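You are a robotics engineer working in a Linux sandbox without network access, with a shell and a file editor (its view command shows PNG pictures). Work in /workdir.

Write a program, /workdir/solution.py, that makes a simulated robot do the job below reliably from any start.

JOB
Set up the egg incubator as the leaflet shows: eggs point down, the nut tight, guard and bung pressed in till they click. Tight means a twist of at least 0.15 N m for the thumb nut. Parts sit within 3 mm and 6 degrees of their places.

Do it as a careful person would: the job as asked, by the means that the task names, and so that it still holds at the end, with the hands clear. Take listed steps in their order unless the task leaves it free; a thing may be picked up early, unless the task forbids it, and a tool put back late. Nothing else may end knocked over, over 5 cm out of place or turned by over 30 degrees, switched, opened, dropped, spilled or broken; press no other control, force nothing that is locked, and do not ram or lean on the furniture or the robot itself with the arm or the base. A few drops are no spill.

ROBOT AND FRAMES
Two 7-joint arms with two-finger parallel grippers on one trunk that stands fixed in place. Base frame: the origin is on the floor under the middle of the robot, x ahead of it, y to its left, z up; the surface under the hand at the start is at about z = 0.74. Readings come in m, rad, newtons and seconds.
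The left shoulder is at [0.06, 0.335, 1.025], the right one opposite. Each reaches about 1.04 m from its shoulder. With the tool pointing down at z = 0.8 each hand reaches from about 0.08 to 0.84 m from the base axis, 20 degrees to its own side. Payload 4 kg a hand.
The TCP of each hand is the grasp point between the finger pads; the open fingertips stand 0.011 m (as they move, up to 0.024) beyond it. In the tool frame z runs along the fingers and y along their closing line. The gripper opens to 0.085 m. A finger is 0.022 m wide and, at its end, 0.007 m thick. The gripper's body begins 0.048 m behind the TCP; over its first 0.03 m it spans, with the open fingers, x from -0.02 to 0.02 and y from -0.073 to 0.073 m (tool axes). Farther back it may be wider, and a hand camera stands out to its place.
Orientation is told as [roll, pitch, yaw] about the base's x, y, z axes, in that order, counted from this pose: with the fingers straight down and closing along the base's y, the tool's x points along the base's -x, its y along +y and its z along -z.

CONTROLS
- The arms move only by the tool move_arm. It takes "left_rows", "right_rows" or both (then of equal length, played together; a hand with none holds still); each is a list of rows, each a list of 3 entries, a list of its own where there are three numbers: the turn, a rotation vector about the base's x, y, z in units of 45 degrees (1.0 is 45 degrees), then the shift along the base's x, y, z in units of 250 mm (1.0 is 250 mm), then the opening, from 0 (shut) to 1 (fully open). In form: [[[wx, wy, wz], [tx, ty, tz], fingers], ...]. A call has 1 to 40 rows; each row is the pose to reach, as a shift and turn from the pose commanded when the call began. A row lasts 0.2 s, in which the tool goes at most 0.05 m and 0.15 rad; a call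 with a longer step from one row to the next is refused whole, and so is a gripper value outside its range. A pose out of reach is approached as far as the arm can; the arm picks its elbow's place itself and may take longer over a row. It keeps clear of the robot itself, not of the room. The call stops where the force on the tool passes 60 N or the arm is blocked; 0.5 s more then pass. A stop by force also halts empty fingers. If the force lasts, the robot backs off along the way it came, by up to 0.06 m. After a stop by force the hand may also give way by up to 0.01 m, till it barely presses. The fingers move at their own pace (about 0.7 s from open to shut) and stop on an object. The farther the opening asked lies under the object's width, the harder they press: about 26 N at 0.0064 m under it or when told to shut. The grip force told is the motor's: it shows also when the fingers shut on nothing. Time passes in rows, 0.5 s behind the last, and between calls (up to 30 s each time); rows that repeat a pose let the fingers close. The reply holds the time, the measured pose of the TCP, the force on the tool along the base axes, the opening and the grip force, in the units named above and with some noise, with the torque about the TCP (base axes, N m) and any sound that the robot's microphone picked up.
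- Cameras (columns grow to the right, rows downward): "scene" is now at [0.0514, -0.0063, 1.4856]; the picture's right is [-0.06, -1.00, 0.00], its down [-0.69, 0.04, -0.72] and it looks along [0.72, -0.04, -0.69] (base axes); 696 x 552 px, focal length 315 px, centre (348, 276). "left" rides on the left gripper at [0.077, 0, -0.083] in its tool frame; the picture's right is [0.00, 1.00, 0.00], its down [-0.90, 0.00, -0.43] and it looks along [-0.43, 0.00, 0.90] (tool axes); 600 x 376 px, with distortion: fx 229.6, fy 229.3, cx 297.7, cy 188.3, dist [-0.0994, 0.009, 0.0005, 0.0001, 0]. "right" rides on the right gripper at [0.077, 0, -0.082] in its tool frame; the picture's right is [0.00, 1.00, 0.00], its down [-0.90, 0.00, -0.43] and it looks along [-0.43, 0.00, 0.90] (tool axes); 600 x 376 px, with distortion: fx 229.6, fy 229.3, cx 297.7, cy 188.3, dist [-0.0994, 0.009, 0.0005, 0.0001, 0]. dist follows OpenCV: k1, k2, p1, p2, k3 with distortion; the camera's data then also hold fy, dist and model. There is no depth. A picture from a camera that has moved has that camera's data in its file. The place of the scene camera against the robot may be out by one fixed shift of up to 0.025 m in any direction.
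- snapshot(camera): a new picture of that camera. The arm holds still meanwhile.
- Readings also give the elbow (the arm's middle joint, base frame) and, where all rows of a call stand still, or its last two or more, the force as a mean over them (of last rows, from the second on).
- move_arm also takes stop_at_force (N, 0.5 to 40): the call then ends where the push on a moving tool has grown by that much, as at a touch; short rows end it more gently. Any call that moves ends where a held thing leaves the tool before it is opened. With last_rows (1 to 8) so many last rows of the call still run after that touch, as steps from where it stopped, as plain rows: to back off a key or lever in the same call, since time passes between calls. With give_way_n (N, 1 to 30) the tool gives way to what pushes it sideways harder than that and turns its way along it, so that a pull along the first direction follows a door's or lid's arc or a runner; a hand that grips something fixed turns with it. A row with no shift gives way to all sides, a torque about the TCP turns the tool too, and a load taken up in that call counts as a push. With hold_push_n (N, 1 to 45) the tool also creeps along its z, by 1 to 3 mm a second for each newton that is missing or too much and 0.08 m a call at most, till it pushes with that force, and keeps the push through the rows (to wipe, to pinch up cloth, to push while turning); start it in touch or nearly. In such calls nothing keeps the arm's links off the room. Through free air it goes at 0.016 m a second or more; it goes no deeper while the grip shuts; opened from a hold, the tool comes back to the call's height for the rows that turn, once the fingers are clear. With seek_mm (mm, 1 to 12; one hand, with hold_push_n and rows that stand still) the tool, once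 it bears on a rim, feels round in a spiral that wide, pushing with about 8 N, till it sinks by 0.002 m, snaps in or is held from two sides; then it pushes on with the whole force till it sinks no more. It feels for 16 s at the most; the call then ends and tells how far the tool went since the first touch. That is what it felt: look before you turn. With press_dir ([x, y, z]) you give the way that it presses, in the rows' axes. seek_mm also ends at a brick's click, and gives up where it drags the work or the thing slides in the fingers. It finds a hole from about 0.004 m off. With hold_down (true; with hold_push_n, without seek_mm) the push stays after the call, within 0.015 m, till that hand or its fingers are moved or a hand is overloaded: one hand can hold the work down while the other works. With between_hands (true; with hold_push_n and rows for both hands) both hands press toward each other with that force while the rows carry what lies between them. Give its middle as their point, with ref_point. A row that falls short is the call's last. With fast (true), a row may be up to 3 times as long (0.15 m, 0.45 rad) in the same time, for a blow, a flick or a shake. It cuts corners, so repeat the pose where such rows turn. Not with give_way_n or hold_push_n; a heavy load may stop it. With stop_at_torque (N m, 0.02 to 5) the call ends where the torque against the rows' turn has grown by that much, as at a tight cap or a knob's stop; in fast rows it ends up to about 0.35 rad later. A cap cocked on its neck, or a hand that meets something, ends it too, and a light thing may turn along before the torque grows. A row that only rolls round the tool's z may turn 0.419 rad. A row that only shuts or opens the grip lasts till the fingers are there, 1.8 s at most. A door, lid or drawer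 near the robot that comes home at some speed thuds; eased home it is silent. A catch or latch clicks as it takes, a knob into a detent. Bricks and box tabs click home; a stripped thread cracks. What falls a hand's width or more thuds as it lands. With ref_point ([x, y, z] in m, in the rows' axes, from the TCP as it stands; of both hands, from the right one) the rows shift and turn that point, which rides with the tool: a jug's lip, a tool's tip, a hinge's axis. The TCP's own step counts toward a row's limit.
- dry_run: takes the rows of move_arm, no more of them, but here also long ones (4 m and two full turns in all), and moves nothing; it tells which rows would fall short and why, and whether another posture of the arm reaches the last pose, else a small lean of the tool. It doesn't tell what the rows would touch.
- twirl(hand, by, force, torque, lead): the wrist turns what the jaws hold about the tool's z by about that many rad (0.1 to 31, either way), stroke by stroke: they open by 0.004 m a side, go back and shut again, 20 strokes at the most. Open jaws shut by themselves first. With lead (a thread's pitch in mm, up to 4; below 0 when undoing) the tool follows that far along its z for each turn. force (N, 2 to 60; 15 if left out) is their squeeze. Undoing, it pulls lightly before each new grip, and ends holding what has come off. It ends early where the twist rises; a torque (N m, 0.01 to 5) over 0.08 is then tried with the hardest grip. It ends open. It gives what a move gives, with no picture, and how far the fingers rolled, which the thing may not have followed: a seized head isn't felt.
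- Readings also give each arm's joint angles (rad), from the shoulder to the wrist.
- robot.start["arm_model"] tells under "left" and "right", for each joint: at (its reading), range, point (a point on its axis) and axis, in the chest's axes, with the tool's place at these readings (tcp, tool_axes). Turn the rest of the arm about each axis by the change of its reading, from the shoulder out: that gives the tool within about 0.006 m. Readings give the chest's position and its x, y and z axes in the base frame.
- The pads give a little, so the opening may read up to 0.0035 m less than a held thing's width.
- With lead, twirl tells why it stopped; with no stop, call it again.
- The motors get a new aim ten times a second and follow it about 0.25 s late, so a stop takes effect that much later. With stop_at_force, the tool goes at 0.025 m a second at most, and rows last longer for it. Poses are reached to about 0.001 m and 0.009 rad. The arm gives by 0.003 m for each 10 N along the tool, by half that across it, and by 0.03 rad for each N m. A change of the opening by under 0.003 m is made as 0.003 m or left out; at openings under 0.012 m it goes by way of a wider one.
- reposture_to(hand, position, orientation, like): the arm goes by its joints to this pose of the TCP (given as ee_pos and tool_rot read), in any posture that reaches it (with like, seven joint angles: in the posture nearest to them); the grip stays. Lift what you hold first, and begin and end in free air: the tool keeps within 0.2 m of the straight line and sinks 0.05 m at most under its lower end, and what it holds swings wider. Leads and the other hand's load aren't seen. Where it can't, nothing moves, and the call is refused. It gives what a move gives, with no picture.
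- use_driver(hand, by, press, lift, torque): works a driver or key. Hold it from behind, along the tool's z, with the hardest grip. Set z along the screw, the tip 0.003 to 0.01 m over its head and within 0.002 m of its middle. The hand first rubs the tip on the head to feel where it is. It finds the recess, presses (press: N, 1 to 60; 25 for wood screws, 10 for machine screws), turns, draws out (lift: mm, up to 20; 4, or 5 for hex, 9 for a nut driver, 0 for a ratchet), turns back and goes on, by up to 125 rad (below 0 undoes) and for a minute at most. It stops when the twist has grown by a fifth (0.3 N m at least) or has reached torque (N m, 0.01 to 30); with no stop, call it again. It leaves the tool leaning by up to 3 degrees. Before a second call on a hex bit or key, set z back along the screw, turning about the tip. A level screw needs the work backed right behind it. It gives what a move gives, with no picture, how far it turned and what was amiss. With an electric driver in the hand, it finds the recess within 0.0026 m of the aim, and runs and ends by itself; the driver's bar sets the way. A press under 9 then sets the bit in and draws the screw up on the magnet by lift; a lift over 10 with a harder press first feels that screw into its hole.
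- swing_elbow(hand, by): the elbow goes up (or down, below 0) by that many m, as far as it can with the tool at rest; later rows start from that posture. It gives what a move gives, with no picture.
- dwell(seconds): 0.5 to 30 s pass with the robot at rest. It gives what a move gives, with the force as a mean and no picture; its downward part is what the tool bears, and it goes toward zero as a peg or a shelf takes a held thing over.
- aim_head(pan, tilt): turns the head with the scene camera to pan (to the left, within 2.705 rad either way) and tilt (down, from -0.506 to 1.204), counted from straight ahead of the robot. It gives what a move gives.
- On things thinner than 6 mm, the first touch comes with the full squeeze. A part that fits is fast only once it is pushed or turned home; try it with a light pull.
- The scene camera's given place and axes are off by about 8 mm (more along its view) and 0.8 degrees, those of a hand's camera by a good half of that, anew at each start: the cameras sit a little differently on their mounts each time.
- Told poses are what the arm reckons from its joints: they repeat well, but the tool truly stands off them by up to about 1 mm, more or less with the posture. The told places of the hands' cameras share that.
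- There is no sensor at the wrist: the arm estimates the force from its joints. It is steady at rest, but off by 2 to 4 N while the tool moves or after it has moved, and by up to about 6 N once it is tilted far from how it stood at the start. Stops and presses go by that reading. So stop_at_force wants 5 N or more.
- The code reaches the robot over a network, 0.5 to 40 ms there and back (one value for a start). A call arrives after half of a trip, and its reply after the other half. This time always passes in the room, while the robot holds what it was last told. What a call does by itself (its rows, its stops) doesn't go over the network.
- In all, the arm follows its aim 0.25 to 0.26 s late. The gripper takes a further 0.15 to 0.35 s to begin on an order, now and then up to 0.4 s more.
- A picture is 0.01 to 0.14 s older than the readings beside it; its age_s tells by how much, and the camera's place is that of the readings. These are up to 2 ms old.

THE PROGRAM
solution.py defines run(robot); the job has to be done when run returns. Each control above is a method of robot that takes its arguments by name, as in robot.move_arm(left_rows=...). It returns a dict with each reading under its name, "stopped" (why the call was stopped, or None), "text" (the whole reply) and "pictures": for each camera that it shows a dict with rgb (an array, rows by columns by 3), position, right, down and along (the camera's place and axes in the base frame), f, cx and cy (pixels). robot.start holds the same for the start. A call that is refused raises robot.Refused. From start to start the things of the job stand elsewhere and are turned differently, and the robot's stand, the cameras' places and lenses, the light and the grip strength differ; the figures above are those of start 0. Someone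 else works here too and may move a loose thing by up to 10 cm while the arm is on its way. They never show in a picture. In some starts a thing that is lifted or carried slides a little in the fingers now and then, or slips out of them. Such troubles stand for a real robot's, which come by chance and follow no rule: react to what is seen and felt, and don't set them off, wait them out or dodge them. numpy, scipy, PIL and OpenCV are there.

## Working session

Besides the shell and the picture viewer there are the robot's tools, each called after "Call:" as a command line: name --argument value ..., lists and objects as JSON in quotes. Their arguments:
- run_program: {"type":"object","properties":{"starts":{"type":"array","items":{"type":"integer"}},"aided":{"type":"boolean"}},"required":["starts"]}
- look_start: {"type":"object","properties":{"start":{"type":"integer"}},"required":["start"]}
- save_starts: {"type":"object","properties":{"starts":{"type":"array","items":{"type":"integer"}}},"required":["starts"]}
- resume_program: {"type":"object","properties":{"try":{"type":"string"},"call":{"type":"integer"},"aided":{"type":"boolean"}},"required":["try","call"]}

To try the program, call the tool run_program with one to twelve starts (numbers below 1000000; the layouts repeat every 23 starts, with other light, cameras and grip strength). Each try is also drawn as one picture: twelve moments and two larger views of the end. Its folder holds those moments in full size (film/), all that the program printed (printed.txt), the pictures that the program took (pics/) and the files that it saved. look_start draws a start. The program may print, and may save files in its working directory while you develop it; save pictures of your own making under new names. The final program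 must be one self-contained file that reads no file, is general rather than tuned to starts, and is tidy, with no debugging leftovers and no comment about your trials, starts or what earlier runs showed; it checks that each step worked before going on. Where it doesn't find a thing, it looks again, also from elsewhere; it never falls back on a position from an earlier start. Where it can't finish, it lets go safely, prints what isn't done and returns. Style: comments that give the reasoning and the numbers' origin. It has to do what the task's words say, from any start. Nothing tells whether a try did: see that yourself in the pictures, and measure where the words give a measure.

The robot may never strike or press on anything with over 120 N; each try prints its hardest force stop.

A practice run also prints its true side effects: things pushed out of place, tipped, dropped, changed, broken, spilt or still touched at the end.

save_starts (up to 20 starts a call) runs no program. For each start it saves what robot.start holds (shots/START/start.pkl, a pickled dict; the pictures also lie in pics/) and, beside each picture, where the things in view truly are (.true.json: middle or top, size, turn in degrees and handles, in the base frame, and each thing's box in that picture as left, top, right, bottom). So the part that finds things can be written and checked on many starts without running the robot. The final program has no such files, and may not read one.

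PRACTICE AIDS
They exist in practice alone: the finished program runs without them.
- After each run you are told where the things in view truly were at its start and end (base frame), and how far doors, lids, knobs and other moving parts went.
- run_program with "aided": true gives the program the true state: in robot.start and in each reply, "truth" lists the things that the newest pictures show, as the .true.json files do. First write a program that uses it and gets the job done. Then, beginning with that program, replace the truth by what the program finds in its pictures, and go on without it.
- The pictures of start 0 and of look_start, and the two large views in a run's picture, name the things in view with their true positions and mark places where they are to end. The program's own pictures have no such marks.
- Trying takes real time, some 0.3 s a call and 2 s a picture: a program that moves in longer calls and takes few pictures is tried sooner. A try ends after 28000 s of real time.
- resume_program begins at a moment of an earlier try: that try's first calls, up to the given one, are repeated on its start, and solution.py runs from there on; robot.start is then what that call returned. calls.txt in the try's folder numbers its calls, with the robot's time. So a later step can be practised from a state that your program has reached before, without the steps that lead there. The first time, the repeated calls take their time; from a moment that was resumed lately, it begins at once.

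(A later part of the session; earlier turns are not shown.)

```bash
cd /workdir && cat src/p1_shapes.py
```

```text
"""Sets up the egg incubator in the order of its leaflet.

Pot, guard, egg plate, thumb nut, six eggs, cover, bung and thermometer are each found by colour, measured by
fitting their outline to the hand cameras' pictures, carried by whichever hand can do it, and checked in place.
"""
import functools
import itertools

import cv2
import numpy as np
from scipy.ndimage import gaussian_filter1d
from scipy.spatial.transform import Rotation

MM = 1e-3
DEG = np.pi / 180
TABLE = 0.74
UP = np.array([0.0, 0.0, 1.0])


class Trouble(Exception):
    """A step went wrong; the text says how."""


class Moved(Trouble):
    """A thing isn't where it was last seen."""


def turn(vector):
    return Rotation.from_rotvec(vector).as_matrix()


def wrap(angle):
    return (angle + np.pi) % (2 * np.pi) - np.pi


def unit(v):
    return v / np.linalg.norm(v, axis=-1, keepdims=True)


def ramp(x, low, high):
    return np.clip((x - low) / (high - low), 0, 1)


# ---------------------------------------------------------------------------------------------------------------
# Shapes. Sizes are in mm, measured on the parts in close pictures from several sides. A part's origin is the
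# middle of its foot, with z up as it stands in the finished incubator.
# ---------------------------------------------------------------------------------------------------------------

def box(x, y, z0, z1, half_x, half_y):
    """A solid: its middle, its half sizes, whether it is round about z, and the radius of its edges."""
    return [x, y, (z0 + z1) / 2, half_x, half_y, (z1 - z0) / 2, 0, 0]


def drum(x, y, z0, z1, radius, edge=0):
    return [x, y, (z0 + z1) / 2, radius, radius, (z1 - z0) / 2, 1, edge]


def circle(x, y, z, radius, n=40):
    a = np.arange(n) * 2 * np.pi / n
    return np.c_[x + radius * np.cos(a), y + radius * np.sin(a), np.full(n, z)]


def tube(x, y, z0, z1, radius):
    return np.vstack([circle(x, y, z0, radius), circle(x, y, z1, radius)])


def corners(half_x, half_y, *heights):
    return np.array([[i * half_x, j * half_y, z] for z in heights for i in (-1, 1) for j in (-1, 1)], float)


class Outline:
    """The convex outline of some points, and what its edge looks like.

    The picture's `channel` is higher inside than outside if sign is 1, lower if it is -1. `colour` is the part's
    colour beside the edge. Edges lower than `above` lie in the part's own shadow and would bias a fit.
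    """

    def __init__(self, points, channel, colour=None, sign=1, above=-1, gap=3.0):
        self.points = np.asarray(points) * MM
        self.channel, self.colour, self.sign, self.above, self.gap = channel, colour, sign, above * MM, gap


class Shape:
    """A kind of thing: solids to keep clear of, outlines to fit, and the coloured patch that gives it away."""

    def __init__(self, solids, outlines=(), middle=0, patch=None, clear=()):
        table = np.array(solids, float)
        self.centres, self.halves, self.edges = table[:, :3] * MM, table[:, 3:6] * MM, table[:, 7] * MM
        self.round = table[:, 6] > 0
        self.opaque = np.array([k not in clear for k in range(len(table))])
        self.outlines, self.patch = outlines, patch
        self.middle = UP * middle * MM
        self.radius = np.max(np.linalg.norm(np.abs(self.centres - self.middle) + self.halves, axis=1))
        self.low, self.high = (self.centres - self.halves).min(0), (self.centres + self.halves).max(0)

    def distance(self, points, opaque_only=False):
        """Signed distance of points, given in the shape's own frame, from its solids."""
        best = np.full(points.shape[:-1], 1.0)
        for k in np.flatnonzero(self.opaque | (not opaque_only)):
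            d = np.abs(points - self.centres[k])
            half = self.halves[k] - self.edges[k]
            if self.round[k]:
                parts = [np.hypot(d[..., 0], d[..., 1]) - half[0], d[..., 2] - half[2]]
            else:
                parts = [d[..., i] - half[i] for i in range(3)]
            outside = np.sqrt(sum(np.maximum(q, 0) ** 2 for q in parts))
            best = np.minimum(best, outside + np.minimum(np.maximum.reduce(parts), 0) - self.edges[k])
        return best


def skin(centre, half, step):
    """Points on the faces of a box, at most `step` apart."""
    axes = [np.linspace(-h, h, int(np.ceil(2 * h / step)) + 1) for h in half]
    grid = np.stack(np.meshgrid(*axes), -1).reshape(-1, 3)
    return centre + grid[np.any(np.abs(grid) == half, 1)]


EGG_WAIST = 32.5        # how far from its point an egg is widest


def egg_points():
    t = np.linspace(0.1, np.pi - 0.1, 26)
    radii = 21.1 * np.sin(t) * (1 - 0.14 * np.cos(t) + 0.04 * np.cos(t) ** 2)
    return np.vstack([circle(0, 0, z, r, 32) for z, r in zip(28.8 * (1 - np.cos(t)), radii)])


POSTS = [(-57, 0), (117, 0), (61, 0), (61, 51), (61, -51), (-1, 51), (-1, -51)]
EGG_HOLES = [(x, y) for x in (0, -62, 62) for y in (-32, 32)]
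STAND_HOLES = [(x, y) for x in (0, -62, 62) for y in (-30, 30)]

# patch = (colour, height, half length, half width); no half width means that it is round.
SHAPES = {
    'base': Shape(
        [box(0, 0, 0, 22, 140, 80), drum(-100, 0, 22, 30, 27), drum(61, 0, 42, 64, 3)]
        + [box(0, s * 75, 0, 42, 140, 5) for s in (-1, 1)] + [box(s * 135, 0, 0, 42, 5, 80) for s in (-1, 1)]
        + [box(0, s * 78, 0, 50.5, 140, 2) for s in (-1, 1)] + [box(s * 138, 0, 0, 50.5, 2, 80) for s in (-1, 1)]
        + [drum(x, y, 22, 42, 6) for x, y in POSTS] + [drum(-1, s * 51, 42, 53, 3) for s in (-1, 1)],
        [Outline(corners(140, 80, 2, 50.5), 'yellow', 'yellow', above=45, gap=5),
         Outline(tube(-100, 0, 23, 30, 27.3), 'white', above=28),
         Outline(circle(-100, 0, 30, 23.3), 'white', sign=-1)]
        + [Outline(tube(x, y, 23.5, 41.2, 6.3), 'white', above=27) for x, y in POSTS],
        25, ('yellow', 42, 140, 80)),
    'plate': Shape(
        [box(0, 0, 0, 6, 93, 62), drum(-31, 0, 6, 34, 8)],
        [Outline(corners(93, 62, 0, 5.8), 'green', 'green', above=5, gap=5),
         Outline(tube(-31, 0, 6, 34, 8), 'any', above=12)]
        + [Outline(circle(x, y, 5.8, 17.8), 'green', 'green', -1, gap=4) for x, y in EGG_HOLES]
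        + [Outline(circle(x, y, 5.8, 3.3), 'green', sign=-1, gap=1.5) for x, y in ((31, 0), (-31, 51), (-31, -51))],
        10, ('green', 6, 93, 62)),
    'pot': Shape(
        [drum(0, 0, 0, 36, 23)],
        [Outline(tube(0, 0, 0.5, 36.5, 22.8), 'blue', 'blue', above=4),
         Outline(circle(0, 0, 36.3, 19.5), 'light', 'blue', -1)],
        18, ('blue', 25, 24)),
    'guard': Shape(
        [drum(0, 0, 0, 6, 19), drum(0, 0, 6, 9, 23), drum(0, 0, 9, 25, 8)],
        [Outline(circle(0, 0, 9, 23.1), 'white', 'white', gap=2),
         Outline(circle(0, 0, 25, 6.6), 'any', gap=2)],
        12, ('white', 10, 22)),
    'nut': Shape(
        [drum(0, 0, 0, 8, 7.4), drum(0, 0, 8, 22, 13)],
        [Outline(circle(0, 0, 22.2, 13.1), 'any', 'grey', gap=2), Outline(circle(0, 0, 22.2, 3.4), 'any', gap=2),
         Outline(tube(0, 0, 8.8, 22, 13.3), 'any', gap=3), Outline(tube(0, 0, 0.2, 8, 7.4), 'any', 'grey', gap=3)],
        11, ('grey', 19, 14)),
    'bung': Shape(
        [drum(0, 0, 0, 6, 10), drum(0, 0, 6, 20, 13.3)],
        [Outline(np.vstack([tube(0, 0, 6.2, 19, 13.2), circle(0, 0, 20, 12.2)]), 'any', 'blue', gap=2),
         Outline(tube(0, 0, 0.3, 6, 9.8), 'any', 'blue', gap=2)],
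        10, ('blue', 16, 14)),
    'egg': Shape(
        [drum(0, 0, 9.5, 57.5, 21.3, 21), drum(0, 0, 0, 34, 16.3, 16)],
        [Outline(egg_points(), 'hue', 'shell', gap=2.5)],
        30, ('shell', 32, 21)),
    'cover': Shape(
        [box(0, 0, 0, 68, 135, 75), box(0, 0, 68, 88, 30, 6)],
        [Outline(corners(29.5, 6, 68, 87.8), 'yellow', 'yellow'),
         Outline(corners(135, 75, 0, 68), 'blue', above=60, gap=6),
         Outline(circle(-100, 0, 68, 17), 'blue'), Outline(circle(-100, 0, 68, 13.4), 'blue', sign=-1),
         Outline(circle(95, 0, 68, 7.3), 'dark', gap=2), Outline(circle(95, 0, 68, 5.4), 'dark', sign=-1, gap=2)],
        44, ('yellow', 84, 30, 8), clear=[0]),
    'thermometer': Shape(
        [drum(0, 0, 33, 46.5, 15), drum(0, 0, 0, 33, 1.8)],
        [Outline(tube(0, 0, 33, 46.3, 14.8), 'any', gap=2), Outline(tube(0, 0, 0.5, 33, 1.6), 'any', gap=2)],
        39.7, ('metal', 18, 12)),
    'stand': Shape(
        [box(0, 0, 0, 30, 93, 60)],
        [Outline(corners(93, 60, 30), 'light', 'wood', gap=5)]
        + [Outline(circle(x, y, 30, 18), 'light', 'wood', -1, gap=4) for x, y in STAND_HOLES],
        15, ('wood', 30, 93, 60)),
    'block': Shape(
        [box(0, 0, 0, 30, 25, 25)],
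        [Outline(corners(25, 25, 30), 'light', 'wood'), Outline(circle(0, 0, 30, 2.5), 'dark', gap=1.5)],
        15, ('wood', 30, 25, 25)),
    # The leaflet is an A3 board that leans back on its strut; its origin is the middle of its lower edge.
    # It is found less exactly than the parts, so it is given 6 to 12 mm more all round.
    'leaflet': Shape([box(57, 0, 0, 300, 63, 222)], middle=150),
}


class Thing:
    """A shape at a place: axes R and origin p in the robot's base frame."""

    def __init__(self, kind, R, p, shape=None):
        self.kind, self.R, self.p = kind, np.array(R, float), np.array(p, float)
        self.shape = shape or SHAPES[kind]
        self.score = self.seen = self.evidence = 0.0      # how pictures bear it out: see rate

    def copy(self):
        return Thing(self.kind, self.R, self.p, self.shape)

    def at(self, *mm):
        return self.p + self.R @ np.array(mm) * MM

    @property
    def middle(self):
        return self.p + self.R @ self.shape.middle

    @property
    def yaw(self):
        return np.arctan2(self.R[1, 0], self.R[0, 0])

    @property
    def tilt(self):
        return np.arccos(np.clip(self.R[2, 2], -1, 1))

    @property
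    def points(self):
        return np.vstack([outline.points for outline in self.shape.outlines]) @ self.R.T + self.p

    def shift(self, by, rotation=np.zeros(3)):
        """Moves the thing and turns it about its middle."""
        middle = self.middle + by
        self.R = turn(rotation) @ self.R
        self.p = middle - self.R @ self.shape.middle

    def distance(self, points, opaque_only=False):
        return self.shape.distance((points - self.p) @ self.R, opaque_only)

    def gap(self, points, far=40 * MM):
        """As distance, but quick for many points, since it doesn't tell how much more than `far` it is."""
        gaps = np.full(points.shape[:-1], far)
        near = np.sum((points - self.middle) ** 2, -1) < (self.shape.radius + far) ** 2
        local = (points[near] - self.p) @ self.R
        boxed = np.all((local > self.shape.low - far) & (local < self.shape.high + far), 1)
        near[near] = boxed
        gaps[near] = np.minimum(self.shape.distance(local[boxed]), far)
        return gaps

    def moved(self, R, p):
        """This thing in an outer frame, in which its present frame has axes R and origin p."""
        return Thing(self.kind, R @ self.R, p + R @ self.p, self.shape)

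    def seen_from(self, R, p):
        """This thing in the frame with axes R and origin p."""
        return self.moved(R.T, -R.T @ p)


# How each kind can rest on the table: the tilt of its axis (degrees) and the height of its middle (mm).
# The thermometer lies on the rim of its head, with or without the tip of its stem, or stands on its dial.
RESTS = {'egg': [(0, 30), (56, 23.2), (79, 20.5), (102, 21.2), (138, 24.5), (180, 26)],
         'thermometer': [(68, 16), (90, 14.5), (180, 7)], 'pot': [(0, 18), (90, 23), (180, 18)],
         'nut': [(0, 11), (90, 12), (180, 11)], 'bung': [(0, 10), (90, 13.3), (180, 10)]}


def resting(kind, xy, yaw=0.0, rest=None):
    """A thing on the table with its middle over xy; if it lies, its top points along yaw."""
    tilt, height = rest or (0, SHAPES[kind].middle[2] / MM)
    R = turn(UP * yaw) @ turn([0, tilt * DEG, 0])
    return Thing(kind, R, np.array([xy[0], xy[1], TABLE + height * MM]) - R @ SHAPES[kind].middle)


def holder_seats(kind, things):
    """The free places in the egg stand, where an egg's point is 12 mm over the table, or in the thermometer's block."""
    seats = {('egg', 'stand'): [(x, y, 12) for x, y in STAND_HOLES], ('thermometer', 'block'): [(0, 0, 4)]}
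    places = [Thing(kind, np.eye(3), holder.at(*seat)) for holder in things
              for seat in seats.get((kind, holder.kind), [])]
    return [place for place in places if all(t.kind != kind or t.distance(place.middle) > 10 * MM for t in things)]


def finger_reach(opening):
    """How far the fingertips stand beyond the TCP: they swing on 57 mm links, from 11 mm open to 24 mm shut."""
    swing = (opening / 2 - 5 * MM) / (57.15 * MM)
    return min(24 * MM, 11 * MM + 57.15 * MM * (np.sqrt(1 - swing ** 2) - 0.755))


def hand_solids(opening):
    """The hand in its tool frame (mm), measured with the other hand's camera; the fingers come first."""
    face, tip = opening / 2 / MM, finger_reach(opening) / MM

    def span(side, y0, y1, z0, z1, half_x):
        return box(0, side * (y0 + y1) / 2, z0, z1, half_x, (y1 - y0) / 2)

    fingers = [solid for s in (-1, 1) for solid in (
        span(s, face, face + 7.5, tip - 38, tip, 11), span(s, face + 7, face + 13.5, tip - 40, tip - 6, 7),
        span(s, face, face + 17, tip - 50, tip - 35, 14), span(s, face + 5, face + 32, tip - 58, tip - 42, 14),
        span(s, 10, min(70, face + 44), -92, tip - 54, 19))]
    return fingers + [box(0, 0, -100, -48, 21, 38), drum(0, 0, -230, -100, 39), box(-45, 0, -121, -83, 10, 19),
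                      box(83, 0, -115, -82, 17, 16), box(60, 0, -172, -135, 25, 46)]


def hand_points(opening):
    """Points on the hand's surface (tool frame) for tests of clearance: close together on the fingers' ends,
    and 4 mm outside the rest, which is less well known and swings farther."""
    points = []
    for k, solid in enumerate(np.array(hand_solids(opening), float)):
        centre, half = solid[:3], solid[3:6]
        grid = skin(centre, half, 8) if k < 10 and k % 5 < 2 else skin(centre, half + 4 * (k % 5 == 4 or k > 9), 26)
        points.append(grid[grid[:, 2] > centre[2] + half[2] - 45])
    return np.vstack(points) * MM
```

```bash
cd /workdir && sed -n 1,290p src/p2_vision.py
```

```text
# ---------------------------------------------------------------------------------------------------------------
# Seeing
# ---------------------------------------------------------------------------------------------------------------

class Camera:
    """What is learnt about a hand camera during the run."""

    def __init__(self):
        self.told = None             # its axes and place in the tool's frame, as its first picture tells them
        self.mount = np.zeros(6)     # true place less told place: shift and rotation in the camera's axes
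        self.table_colour = None     # all colours are judged against the table's, which cancels the light's cast
        self.calibrated = False


def lookup(image, uv):
    """The image's values at points uv (..., 2), interpolated."""
    flat = uv.reshape(-1, 2).astype(np.float32)
    padded = np.vstack([flat, np.zeros((512 - len(flat) % 512, 2), np.float32)]).reshape(-1, 512, 2)
    values = cv2.remap(image, padded, None, cv2.INTER_LINEAR, borderMode=cv2.BORDER_REPLICATE)
    return values.reshape((-1,) + image.shape[2:])[:len(flat)].reshape(uv.shape[:-1] + image.shape[2:])


class View:
    """A picture of a hand camera, with the camera's place and the hand that hides part of it."""

    def __init__(self, picture, camera, tool_R, tool_p, opening, held=None):
        self.rgb, self.camera, self.held = picture['rgb'], camera, held
        if camera.told is None:
            u, _, vt = np.linalg.svd(np.array([picture['right'], picture['down'], picture['along']]).T)
            camera.told = tool_R.T @ u @ vt, tool_R.T @ (picture['position'] - tool_p)
        # The told places of camera and tool differ by up to 1 mm. Only the tool's is used, so that both agree.
        self.told_R, self.told_p = tool_R @ camera.told[0], tool_p + tool_R @ camera.told[1]
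        self.focal = np.array([picture['f'], picture.get('fy', picture['f'])])
        self.centre = np.array([picture['cx'], picture['cy']])
        self.dist = np.array(picture.get('dist', np.zeros(5)), float)
        self.hand = Thing('hand', tool_R, tool_p, Shape(hand_solids(opening)[:11]))

    @property
    def R(self):
        return self.told_R @ turn(self.camera.mount[3:])

    @property
    def p(self):
        return self.told_p + self.told_R @ self.camera.mount[:3]

    def pixels(self, local):
        depth = np.maximum(local[..., 2], 5 * MM)
        x, y = local[..., 0] / depth, local[..., 1] / depth
        k1, k2, p1, p2, k3 = self.dist
        r2 = x * x + y * y
        bend = 1 + r2 * (k1 + r2 * (k2 + r2 * k3))
        return np.stack([x * bend + 2 * p1 * x * y + p2 * (r2 + 2 * x * x),
                         y * bend + p1 * (r2 + 2 * y * y) + 2 * p2 * x * y], -1) * self.focal + self.centre

    def project(self, points):
        return self.pixels((points - self.p) @ self.R)

    def shows(self, points, border=6):
        local = (points - self.p) @ self.R
        uv = self.pixels(local)
        ahead = np.hypot(local[..., 0], local[..., 1]) < 1.9 * local[..., 2]
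        return ahead & np.all((uv > border) & (uv < np.array(self.rgb.shape[1::-1]) - border), -1)

    def free_of_hand(self):
        """1 where the picture isn't hidden by the fingers or by what they hold."""
        return self.mask_for(tuple(self.camera.mount))

    # The maps below take 1 to 5 MB each, so only the latest are kept.
    @functools.lru_cache(32)
    def mask_for(self, mount):
        mask = np.ones(self.rgb.shape[:2], np.float32)
        for thing in filter(None, (self.hand, self.held)):
            for centre, half in zip(thing.shape.centres[thing.shape.opaque], thing.shape.halves[thing.shape.opaque]):
                points = skin(centre, half + 3 * MM, 20 * MM) @ thing.R.T + thing.p
                uv = self.project(points[self.shows(points, -200)])
                if len(uv):
                    cv2.fillConvexPoly(mask, cv2.convexHull(uv.astype(np.int32)), 0)
        return mask

    def log_colour(self):
        smooth = cv2.GaussianBlur(self.rgb.astype(np.float32), (0, 0), 1.0) + 4
        red, green, blue = np.log(smooth).transpose(2, 0, 1)
        return np.dstack([red - green, blue - green, green])

    @functools.lru_cache(32)
    def colour(self, name):
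        """How well each pixel has this colour, 0 to 1. The limits lie midway between the parts' colours."""
        a, b, light = (self.log_colour() - self.camera.table_colour).astype(np.float32).transpose(2, 0, 1)
        grey = ramp(b - a, 0.13, 0.24) * ramp(b - a, 0.75, 0.55)
        tan = ramp(b, -0.04, -0.11) * ramp(b, -0.75, -0.55) * ramp(a, 0.5, 0.35)
        return {
            'yellow': lambda: ramp(b, -0.45, -0.7) * ramp(np.abs(a), 0.35, 0.2),
            'blue': lambda: ramp(b - a, 0.6, 0.9) * ramp(b, 0.2, 0.35),
            'green': lambda: ramp(a, -0.3, -0.5) * ramp(b, 0.2, 0.05),
            'white': lambda: grey * ramp(light, 0.1, 0.4),
            # The nut is glossy: its top looks anything from black to as light as the white guard.
            'grey': lambda: np.maximum(grey, ramp(light, -0.9, -1.3) * ramp(b - a, 0, 0.1) * ramp(b - a, 0.75, 0.55)),
            'shell': lambda: tan * ramp(a, 0.02, 0.065),
            'wood': lambda: tan * ramp(a, 0.09, 0.05) * ramp(a, -0.2, -0.1) * ramp(light, -0.2, 0.1),
            'table': lambda: ramp(np.hypot(a, b - 0.02), 0.15, 0.1) * ramp(np.abs(light), 0.6, 0.45),
            'metal': lambda: metal_map(a, b, light),
        }[name]().astype(np.float32)

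    @functools.lru_cache(16)
    def channel(self, name):
        """A mix of red, green and blue in which a part stands out. 'any' keeps brightness and both hues;
        'hue' plays brightness down, since the shading of an egg is steeper than its edge in the shadow."""
        r, g, b = (self.rgb * np.float32(100 / np.exp(self.camera.table_colour[2]))).transpose(2, 0, 1)
        return np.ascontiguousarray({
            'yellow': lambda: g - b, 'green': lambda: g - r, 'blue': lambda: b - r,
            'white': lambda: np.minimum(np.minimum(r, g), b), 'light': lambda: (r + g + b) / 3,
            'dark': lambda: -(r + g + b) / 3, 'any': lambda: np.dstack([(r + g + b) / 3, r - g, g - b]),
            'hue': lambda: np.dstack([0.15 * (r + g + b), r - g, g - b]),
        }[name](), np.float32)

    @functools.lru_cache(14)
    def slopes(self, name, blur):
        smooth = np.atleast_3d(cv2.GaussianBlur(self.channel(name), (0, 0), blur))
        return [np.ascontiguousarray(g).squeeze() for g in np.gradient(smooth, axis=(1, 0))]


def metal_map(a, b, light):
    """Polished steel mirrors the room: it is greyer than the table just around it, and lighter or darker."""
    def local(x):
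        return x - cv2.resize(cv2.medianBlur(cv2.resize(x, None, fx=1 / 12, fy=1 / 12), 5), x.shape[::-1])

    greyer, lighter = local(b - a), local(light)
    dull = ramp(b - a, 0.7, 0.5) * ramp(b - a, -0.05, 0.03) * ramp(a, -0.5, -0.4)       # not blue, yellow or green
    return ramp(greyer + 0.15 * np.abs(lighter), 0.04, 0.16) * dull


def learn_table_colour(views):
    """The table fills most of the area before the robot, so its colour is the median there."""
    grid = np.mgrid[0.3:0.8:0.01, -0.5:0.45:0.01, TABLE:TABLE + 0.5].reshape(3, -1).T
    found = []
    for view in views:
        uv = view.project(grid[view.shows(grid)])
        found.append(lookup(view.log_colour(), uv)[lookup(view.free_of_hand(), uv) > 0.5])
    found = np.vstack(found)
    near = np.linalg.norm((found - np.median(found, 0))[:, :2], axis=1) < 0.1
    views[0].camera.table_colour = np.median(found[near], 0)


RAY_STEPS = np.cumsum(np.r_[2, np.linspace(1.5, 5, 44)]) * MM


def hidden(view, points, thing, others):
    """Which points of a thing lie behind something.

    Each line of sight is followed from the point for 150 mm, and from the camera as far as hand and load reach.
    """
    rays = unit(view.p - points)
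    steps = points[:, None] + rays[:, None] * RAY_STEPS[:, None]
    blocked = np.zeros(len(points), bool)
    for other in [thing] + [o for o in others if o is not thing]:
        to_other = other.middle - points
        along = np.clip(np.sum(to_other * rays, 1), 0, RAY_STEPS[-1])
        near = ~blocked & (np.linalg.norm(to_other - along[:, None] * rays, axis=1) < other.shape.radius + 2 * MM)
        if near.any():
            # A line of sight grazes the thing's own surface, and begins on whatever the thing touches.
            margin = -0.7 * MM if other is thing else np.minimum(0.15 * RAY_STEPS - 1.5 * MM, 1.2 * MM)
            # What lies under the cover shows through one pane; through two, little is left.
            under = np.all(np.abs((thing.middle - other.p) @ other.R)[:2] < other.shape.high[:2])
            blocked[near] = np.any(other.distance(steps[near], under) < margin, 1)
    margin = 1.5 * MM if view.camera.calibrated else 6 * MM
    for other, reach in ((view.hand, 0.146), (view.held, 0.26)):
        if other and other is not thing:
            out = np.arange(0.05, reach, 3 * MM)
            before = out < np.linalg.norm(points - view.p, axis=1)[:, None] - 2 * MM
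            blocked |= np.any((other.distance(view.p - rays[:, None] * out[:, None], True) < margin) & before, 1)
    return blocked


class Edges:
    """Points on the outlines of a thing as a view should show them, with the outward normals in the picture."""

    def __init__(self, view, thing, others):
        R, p = view.R, view.p
        points, ahead, index = [np.zeros((0, 3))], [np.zeros((0, 3))], [np.zeros(0, int)]
        for k, outline in enumerate(thing.shape.outlines):
            world = outline.points @ thing.R.T + thing.p
            local = (world - p) @ R
            if local[:, 2].min() < 10 * MM:
                continue
            flat = local[:, :2] / local[:, 2:] * view.focal
            i = cv2.convexHull(flat.astype(np.float32), returnPoints=False)[:, 0]
            j = np.roll(i, -1)
            lengths = np.linalg.norm(flat[j] - flat[i], axis=1)
            ends = np.r_[0, np.cumsum(lengths)]
            along = np.arange(outline.gap / 2, ends[-1], max(outline.gap, ends[-1] / 400))
            e = np.searchsorted(ends, along) - 1
            i, j, t = i[e], j[e], (along - ends[e]) / lengths[e]
            t = t * local[i, 2] / (t * local[i, 2] + (1 - t) * local[j, 2])
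            keep = outline.points[i, 2] * (1 - t) + outline.points[j, 2] * t > outline.above
            points.append((world[i] + (world[j] - world[i]) * t[:, None])[keep])
            ahead.append(unit(world[j] - world[i])[keep])
            index.append(np.full(keep.sum(), k))
        points, ahead, index = np.vstack(points), np.vstack(ahead), np.concatenate(index)
        self.total = max(len(points), 1)
        keep = view.shows(points)
        if keep.any():
            keep[keep] = ~hidden(view, points[keep], thing, others)
        self.view, self.points, self.index = view, points[keep], index[keep]
        self.uv = view.project(self.points)
        tangent = unit(view.project(self.points + 0.1 * MM * ahead[keep]) - self.uv)
        self.normals = np.c_[tangent[:, 1], -tangent[:, 0]]
        self.groups = [(thing.shape.outlines[k], self.index == k) for k in np.unique(self.index)]
        # Through the cover edges stay sharp, but colours fade.
        self.coloured = view.held is None or view.held.kind != 'cover'
        # Pixels per metre by which each point moves in the picture as it moves along the base's axes.
        self.motion = np.stack([view.project(self.points + 0.1 * MM * axis) - self.uv for axis in np.eye(3)], -1) / (
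            0.1 * MM)

    def measure(self, reach):
        """Finds the real edge along each normal: its offset (px) and a weight that is 0 where there is none."""
        offsets, weights = np.zeros(len(self.uv)), np.zeros(len(self.uv))
        s = np.arange(-reach - 1.5, reach + 1.6, 0.25)
        for outline, chosen in self.groups:
            uv, n = self.uv[chosen], self.normals[chosen]
            line = uv[:, None] + n[:, None] * s[:, None]
            image = self.view.channel(outline.channel)
            profile = sum(lookup(image, line + k * n[:, None, ::-1] * [-1, 1]) for k in (-1, 0, 1)) / 3
            slope = 4 * gaussian_filter1d(profile, 2.5, axis=1, order=1, mode='nearest')
            slope = np.linalg.norm(slope, axis=2) if image.ndim == 3 else -outline.sign * slope
            merit = np.tanh(slope / 25) * np.exp(-0.5 * (s / reach) ** 2)
            if outline.colour and self.coloured:
                merit = merit * (0.15 + lookup(self.view.colour(outline.colour), line - 2 * outline.sign * n[:, None]))
            peak = (slope[:, 1:-1] >= slope[:, :-2]) & (slope[:, 1:-1] > slope[:, 2:])
            k, row = np.argmax(merit[:, 1:-1] * peak, 1) + 1, np.arange(len(uv))
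            before, top, after = slope[row, k - 1], slope[row, k], slope[row, k + 1]
            offsets[chosen] = s[k] + 0.25 * np.clip((after - before) / np.maximum(
                2 * (2 * top - before - after), 1e-6), -1, 1)
            # The grain of the pictures alone gives slopes of 1 to 2 grey levels a pixel.
            weights[chosen] = ramp(top, 2, 6) * peak[row, k - 1]
        return offsets, weights

    def colour_match(self):
        match = np.ones(len(self.uv))
        for outline, chosen in self.groups:
            if outline.colour and self.coloured:
                beside = self.uv[chosen] - 2.5 * outline.sign * self.normals[chosen]
                match[chosen] = ramp(lookup(self.view.colour(outline.colour), beside), -0.1, 0.5)
        return match


def loose(shift, rise, tilt, spin=0):
    """The ways in which a fit is free, as columns of shift and turn, one sigma (mm and degrees) each."""
    return np.diag([shift * MM, shift * MM, rise * MM, tilt * DEG, tilt * DEG, spin * DEG])


def on_table(thing):
    """The freedom of a thing on a level surface."""
    turns = thing.kind in ('base', 'plate', 'cover', 'stand', 'block') or 0.5 < thing.tilt < np.pi - 0.5
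    return loose(10, 0, 0, 10 * turns)


def fit(thing, views, others=(), reaches=(4, 2.5, 1.5), freedom=None, calibrate=False):
    """Moves the thing (and, to calibrate, the camera on its mount) until its outlines lie on the pictures' edges.

    Sets and returns thing.score, the share of the outline in sight that an edge of the right colour confirms.
    """
    if not views:
        return rate(thing, views)
    freedom = on_table(thing) if freedom is None else freedom
    mount_sigma = np.r_[[6 * MM] * 3, [0.6 * DEG] * 3] * calibrate
    camera = views[0].camera
    gone = np.r_[np.zeros(6), camera.mount / np.maximum(mount_sigma, 1e-9) * calibrate]
    for reach in reaches:
        rows, offsets, weights = [], [], []
        for view in views:
            edges = Edges(view, thing, others)
            push = np.einsum('ni,nij->nj', edges.normals, edges.motion)
            own = np.c_[push, np.cross(edges.points - thing.middle, push)] @ freedom
            mount = -np.c_[push @ view.R, np.cross(edges.points - view.p, push) @ view.R] * mount_sigma
            offset, weight = edges.measure(reach)
            rows.append(np.c_[own, mount]), offsets.append(offset), weights.append(weight)
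        rows, offsets, weights = np.vstack(rows), np.concatenate(offsets), np.concatenate(weights)
        step = np.zeros(12)
        for scale in np.linspace(reach, 0.25 * reach, 6):
            # Neighbouring points err alike, so each counts as if it were good to a whole pixel only.
            w = weights / (1 + ((offsets - rows @ step) / scale) ** 2)
            step = np.linalg.solve(rows.T @ (rows * w[:, None]) + np.eye(12), rows.T @ (w * offsets) - gone)
        gone += step
        move = freedom @ step[:6]
        thing.shift(move[:3], move[3:])
        camera.mount = camera.mount + mount_sigma * step[6:]
    return rate(thing, views, others)
```

```bash
cd /workdir && sed -n 291,540p src/p2_vision.py
```

```text
def fit_either_end(thing, views, others, reaches, freedom):
    """As fit, but an egg is also tried end for end. From above both ends look much alike, so that has to fit
    clearly better."""
    fit(thing, views, others, reaches, freedom)
    if thing.kind == 'egg':
        flipped = Thing('egg', thing.R @ turn([np.pi, 0, 0]), thing.at(0, 0, 2 * EGG_WAIST))
        if fit(flipped, views, [t for t in others if t is not thing], reaches, freedom) > thing.score + 0.12:
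            vars(thing).update(vars(flipped))


def rate(thing, views, others=()):
    """The share of the visible outline that the pictures confirm; thing.seen is the share that is visible."""
    good = count = total = 0
    for view in views:
        edges = Edges(view, thing, others)
        offsets, weights = edges.measure(2)
        good += np.sum(weights * np.exp(-0.5 * (offsets / 0.9) ** 2) * edges.colour_match())
        count, total = count + len(offsets), total + edges.total
    thing.score, thing.seen, thing.evidence = good / (count + 5), count / max(total, 1), good - 0.35 * count
    return thing.score


def outline_shift(view, thing, moved):
    """By how many pixels (root mean square) the visible outline of a thing shifts if it takes another pose."""
    edges = Edges(view, thing, [])
    uv = view.project((edges.points - thing.p) @ thing.R @ moved.R.T + moved.p)
    return np.sqrt(np.sum(np.sum((uv - edges.uv) * edges.normals, 1) ** 2) / (len(uv) + 1))


def slide(thing, views, others, radius):
    """Slides the thing over a grid on the table to where its outlines meet the most edges; returns that merit."""
    step = max(radius / 9, 1.0 * MM)
    grid = np.mgrid[-radius:radius + step / 2:step, -radius:radius + step / 2:step].reshape(2, -1).T
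    merit, count = np.zeros(len(grid)), 0
    for view in views:
        edges = Edges(view, thing, others)
        blur = float(np.clip(np.round(0.5 * step * view.focal[0] / np.linalg.norm(thing.middle - view.p)), 1, 3))
        count += len(edges.uv)
        for outline, chosen in edges.groups:
            n = edges.normals[chosen]
            uv = edges.uv[chosen] + np.einsum('nij,gj->gni', edges.motion[chosen][..., :2], grid)
            gx, gy = [lookup(g, uv).reshape(uv.shape[:2] + (-1,)) for g in view.slopes(outline.channel, blur)]
            across, along = gx * n[:, :1] + gy * n[:, 1:], gx * n[:, 1:] - gy * n[:, :1]
            across = np.linalg.norm(across, axis=2) if gx.shape[2] > 1 else -outline.sign * across[..., 0]
            value = np.tanh(np.maximum(across - 0.7 * np.linalg.norm(along, axis=2), 0) * blur / 6)
            if outline.colour:
                value *= 0.25 + 0.75 * lookup(view.colour(outline.colour), uv - 2.5 * outline.sign * n)
            merit += value.sum(1)
    thing.shift(np.r_[grid[np.argmax(merit)], 0])
    return merit.max() / (count + 10)


CELL = 3 * MM
AREA = np.moveaxis(np.mgrid[0.18:1.05:CELL, -0.85:0.75:CELL], 0, -1)
REACH = np.hypot(AREA[..., 0], np.abs(AREA[..., 1]) - 0.335) < 0.98        # of a leaning tool, from either shoulder


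def top_map(views, colour, height):
    """The colour seen from above on a level plane, over AREA; steep and near views count most."""
    points = np.dstack([AREA, np.full(AREA.shape[:2], TABLE + height)])
    total, weights = np.zeros(AREA.shape[:2]), np.zeros(AREA.shape[:2])
    for view in views:
        uv, away = view.project(points), points - view.p
        weight = (0.3 * np.abs(away[..., 2]) / np.sum(away ** 2, 2)) ** 3
        weight = np.minimum(weight, 1) * view.shows(points, 2) * lookup(view.free_of_hand(), uv)
        total += weight * lookup(view.colour(colour), uv)
        weights += weight
    return (total / (weights + 2e-3)).astype(np.float32)


def around(point, radius):
    return np.linalg.norm(AREA - point[:2], axis=2) < radius


def find_table(views):
    """The cells of AREA that are on the table: on three sides its colour ends at a rim, all along a straight line."""
    plain, (x, y) = top_map(views, 'table', 0) > 0.5, (AREA[:, 0, 0], AREA[0, :, 1])
    ends = y[(plain[(x > 0.25) & (x < 0.8)].mean(0) < 0.1) & (np.abs(y) > 0.4)]
    front = x[(plain[:, np.abs(y) < 0.45].mean(1) < 0.1) & (x < 0.3)].max(initial=x[0])
    right, left = ends[ends < 0].max(initial=y[0]), ends[ends > 0].min(initial=y[-1])
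    return (x > front + 10 * MM)[:, None] & (y > right + 10 * MM) & (y < left - 10 * MM)


def match_patch(picture, area, inside, border, yaws, count, spacing):
    """The best places (merit, xy, yaw) in an area for a patch with colour at inside(x, y), none at border(x, y)."""
    span = np.arange(-80, 81) * CELL
    x, y = np.meshgrid(span, span, indexing='ij')
    merit, which = np.full(area.shape, -1.0), np.zeros(area.shape)
    for yaw in yaws:
        u, v = np.cos(yaw) * x + np.sin(yaw) * y, np.cos(yaw) * y - np.sin(yaw) * x
        plus, minus = inside(u, v), border(u, v) & ~inside(u, v)
        cut = min(np.argmax((plus | minus).any(0)), np.argmax((plus | minus).any(1)))
        kernel = (plus / plus.sum() - minus / minus.sum())[cut:161 - cut, cut:161 - cut]
        match = cv2.filter2D(picture, -1, kernel.astype(np.float32), borderType=cv2.BORDER_CONSTANT)
        better = area & (match > merit)
        merit[better], which[better] = match[better], yaw
    found = []
    for _ in range(count):
        cell = np.unravel_index(np.argmax(merit), merit.shape)
        found.append((merit[cell], AREA[cell], which[cell]))
        merit[around(AREA[cell], spacing)] = -1
    return found


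def covered(things, height):
    """The cells of AREA that these things stand on."""
    mask = np.zeros(AREA.shape[:2], bool)
    for thing in things:
        near = around(thing.middle, thing.shape.radius)
        points = np.c_[AREA[near], np.full(near.sum(), TABLE + height)]
        mask[near] |= thing.distance(points) < 2 * MM
    return mask


def best_views(views, point, count=3):
    """The views that show a point best: from near, and clear of the fingers."""
    ring = point + circle(0, 0, 0, 0.02, 6)
    merits = [np.mean(view.shows(ring) * lookup(view.free_of_hand(), view.project(ring)))
              / np.linalg.norm(point - view.p) for view in views]
    return [views[k] for k in np.argsort(merits)[::-1][:count] if merits[k] > 0.3 * max(merits)]


def guesses(kind, xy, yaw, things):
    """The poses that a thing seen at about xy may have, each with whether it is free to slide."""
    if len(SHAPES[kind].patch) == 4:
        return [(resting(kind, xy, yaw + flip), True) for flip in (0, np.pi)[:1 if kind in ('stand', 'block') else 2]]
    poses = []
    for rest in RESTS.get(kind, [None]):
        lying = rest is not None and 0 < rest[0] < 180
        poses += [(resting(kind, xy, a, rest), True) for a in np.arange(0, 360, 20 if lying else 360) * DEG]
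    return poses + [(seat, False) for seat in holder_seats(kind, things) if np.linalg.norm(seat.p[:2] - xy) < 30 * MM]


def identify(kind, xy, yaw, views, things, lift):
    """The pose near xy that fits the views best, as a list that is empty if there is none."""
    views = best_views(views, np.r_[xy, TABLE + SHAPES[kind].patch[1] * MM], 4 if SHAPES[kind].radius > 0.1 else 3)
    if not views:
        return []
    near = [t for t in things if np.linalg.norm(t.middle[:2] - xy) < t.shape.radius + SHAPES[kind].radius + 0.1]
    ranked = []
    for thing, free in guesses(kind, xy, yaw, near):
        thing.shift(lift * UP)
        merit = slide(thing, views, near, (14 if free else 3) * MM)
        if not free or all(t.distance(thing.middle) > 7 * MM for t in near):
            ranked.append((merit, thing))
    ranked.sort(key=lambda entry: -entry[0])
    # The best of each way to rest is fitted, and the runner-up too, since a lying thing may lie end for end.
    best_of_rest = {(round(t.tilt, 1), round(t.middle[2], 3)): t for _, t in ranked[::-1]}
    finalists = [t for m, t in ranked if m > 0.6 * ranked[0][0] and t in best_of_rest.values()]
    for thing in list(finalists):
        if 0.5 < thing.tilt < np.pi - 0.5:
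            finalists.append(thing.copy())
            finalists[-1].shift(np.zeros(3), UP * np.pi)
    for thing in finalists:
        fit(thing, views, near)
    # Things stand upright far more often than not, so another pose has to fit clearly better.
    return sorted(finalists, key=lambda t: t.evidence * (1.08 if t.tilt < 0.1 else 1))[-1:]


# The least score that confirms a thing where it is expected. Glass and wood give only part of their outline;
# nut and thermometer have no colour of their own, so shadows fit them more easily.
ENOUGH = {'cover': 0.3, 'stand': 0.3, 'base': 0.35, 'block': 0.35, 'nut': 0.45, 'thermometer': 0.46}
# Among many places some fit by chance, so a search has to do better by this much: from afar, and from close by.
FROM_AFAR, FROM_NEAR = 0.18, 0.08


def enough(thing, margin=0):
    return thing.score > ENOUGH.get(thing.kind, 0.42) + margin


def sure(thing, margin):
    """Whether a search has found the thing; a mere sliver of outline fits any edge."""
    return enough(thing, margin) and thing.seen > 0.3


def patches(kind, views, things, area, count, lift):
    """The best places (merit, xy, yaw) for a kind's coloured patch, apart from the known things."""
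    colour, height, half_x, *half_y = SHAPES[kind].patch
    a = half_x * MM
    picture = top_map(views, colour, height * MM + lift)
    holders = {'egg': 'stand', 'thermometer': 'block'}.get(kind)
    picture[covered([t for t in things if t.kind != holders], lift + 5 * MM)] = 0
    picture[covered([t for t in things if t.kind == kind], lift + height * MM)] = 0
    if not half_y:
        return match_patch(picture, area, lambda u, v: np.hypot(u, v) < a, lambda u, v: np.hypot(u, v) < a + 12 * MM,
                           [0.0], count, 1.5 * a)
    b = half_y[0] * MM
    return match_patch(picture, area, lambda u, v: (np.abs(u) < a) & (np.abs(v) < b),
                       lambda u, v: (np.abs(u) < a + 15 * MM) & (np.abs(v) < b + 15 * MM),
                       np.arange(0, 180, 3) * DEG, count, 1.5 * a)


def search(kind, views, things, area, count=1, lift=0):
    """The best places in an area, `lift` above the table, for `count` things of a kind, and up to two runners-up."""
    seeds = patches(kind, views, things, area, count + (7 if kind == 'thermometer' else 4), lift)
    seeds = [(xy, yaw) for merit, xy, yaw in seeds if merit > max(0.08, 0.3 * seeds[0][0])]
    if kind == 'thermometer':
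        # In its block it shows its dial, and little steel.
        seeds = [(seat.p[:2], 0) for seat in holder_seats(kind, things)] + seeds
    found = []
    for xy, yaw in seeds:
        if sum(t.score > 0.65 for t in found) < count:
            found += identify(kind, xy, yaw, views, things + [t for t in found if t.score > 0.55], lift)
    found.sort(key=lambda t: -t.score)
    return [t for k, t in enumerate(found)
            if all(np.linalg.norm(t.middle - better.middle) > 30 * MM for better in found[:k])][:count + 2]


def fit_leaning(thing, views, others):
    """A copy of the thing, fitted as if it might rest on others in any way."""
    thing = thing.copy()
    fit_either_end(thing, views, others, (12, 8, 6, 4, 2.5, 1.5), loose(10, 10, 10, 10))
    if thing.points[:, 2].min() < TABLE - 4 * MM:
        thing.score = thing.evidence = 0
    return thing


def search_leaning(kind, views, things, area):
    """The best pose for a plate or cover that has fallen onto other things, as a list that may be empty.

    Pictures from different sides agree on its coloured patch only at the right height. Every tilt is tried there.
    """
    height = SHAPES[kind].patch[1] * MM
    (merit, xy, yaw), lift = max(((patches(kind, views, [], area, 1, lift)[0], lift)
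                                  for lift in np.arange(10, 80, 15) * MM), key=lambda seed: seed[0][0])
    point, ranked = np.r_[xy, TABLE + lift + height], []
    views = best_views(views, point)
    leans = np.vstack([circle(0, 0, 0, tilt * DEG, n) for tilt, n in ((0, 1), (11, 6), (22, 10), (33, 12))])
    for lean, flip in itertools.product(leans, (0, np.pi) if merit > 0.1 else ()):
        R = turn(lean) @ turn(UP * (yaw + flip))
        thing = Thing(kind, R, point - R @ UP * height)
        ranked.append((slide(thing, views, [], 18 * MM), thing))
    finalists = [fit_leaning(thing, views, things) for _, thing in sorted(ranked, key=lambda entry: -entry[0])[:6]]
    return sorted(finalists, key=lambda thing: thing.score)[-1:]


def find_leaflet(views):
    """The leaflet's lower edge is the long line where the table turns white, at the far side."""
    merit, xy, yaw = match_patch(top_map(views, 'white', 5 * MM), AREA[..., 0] > 0.6,
                                 lambda u, v: (u > 0) & (u < 20 * MM) & (np.abs(v) < 0.21),
                                 lambda u, v: (u > -20 * MM) & (u < 20 * MM) & (np.abs(v) < 0.235),
                                 np.arange(-20, 21, 2) * DEG, 1, 0)[0]
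    return [Thing('leaflet', turn(UP * yaw) @ turn([0, 24 * DEG, 0]), np.r_[xy, TABLE])] if merit > 0.25 else []
```

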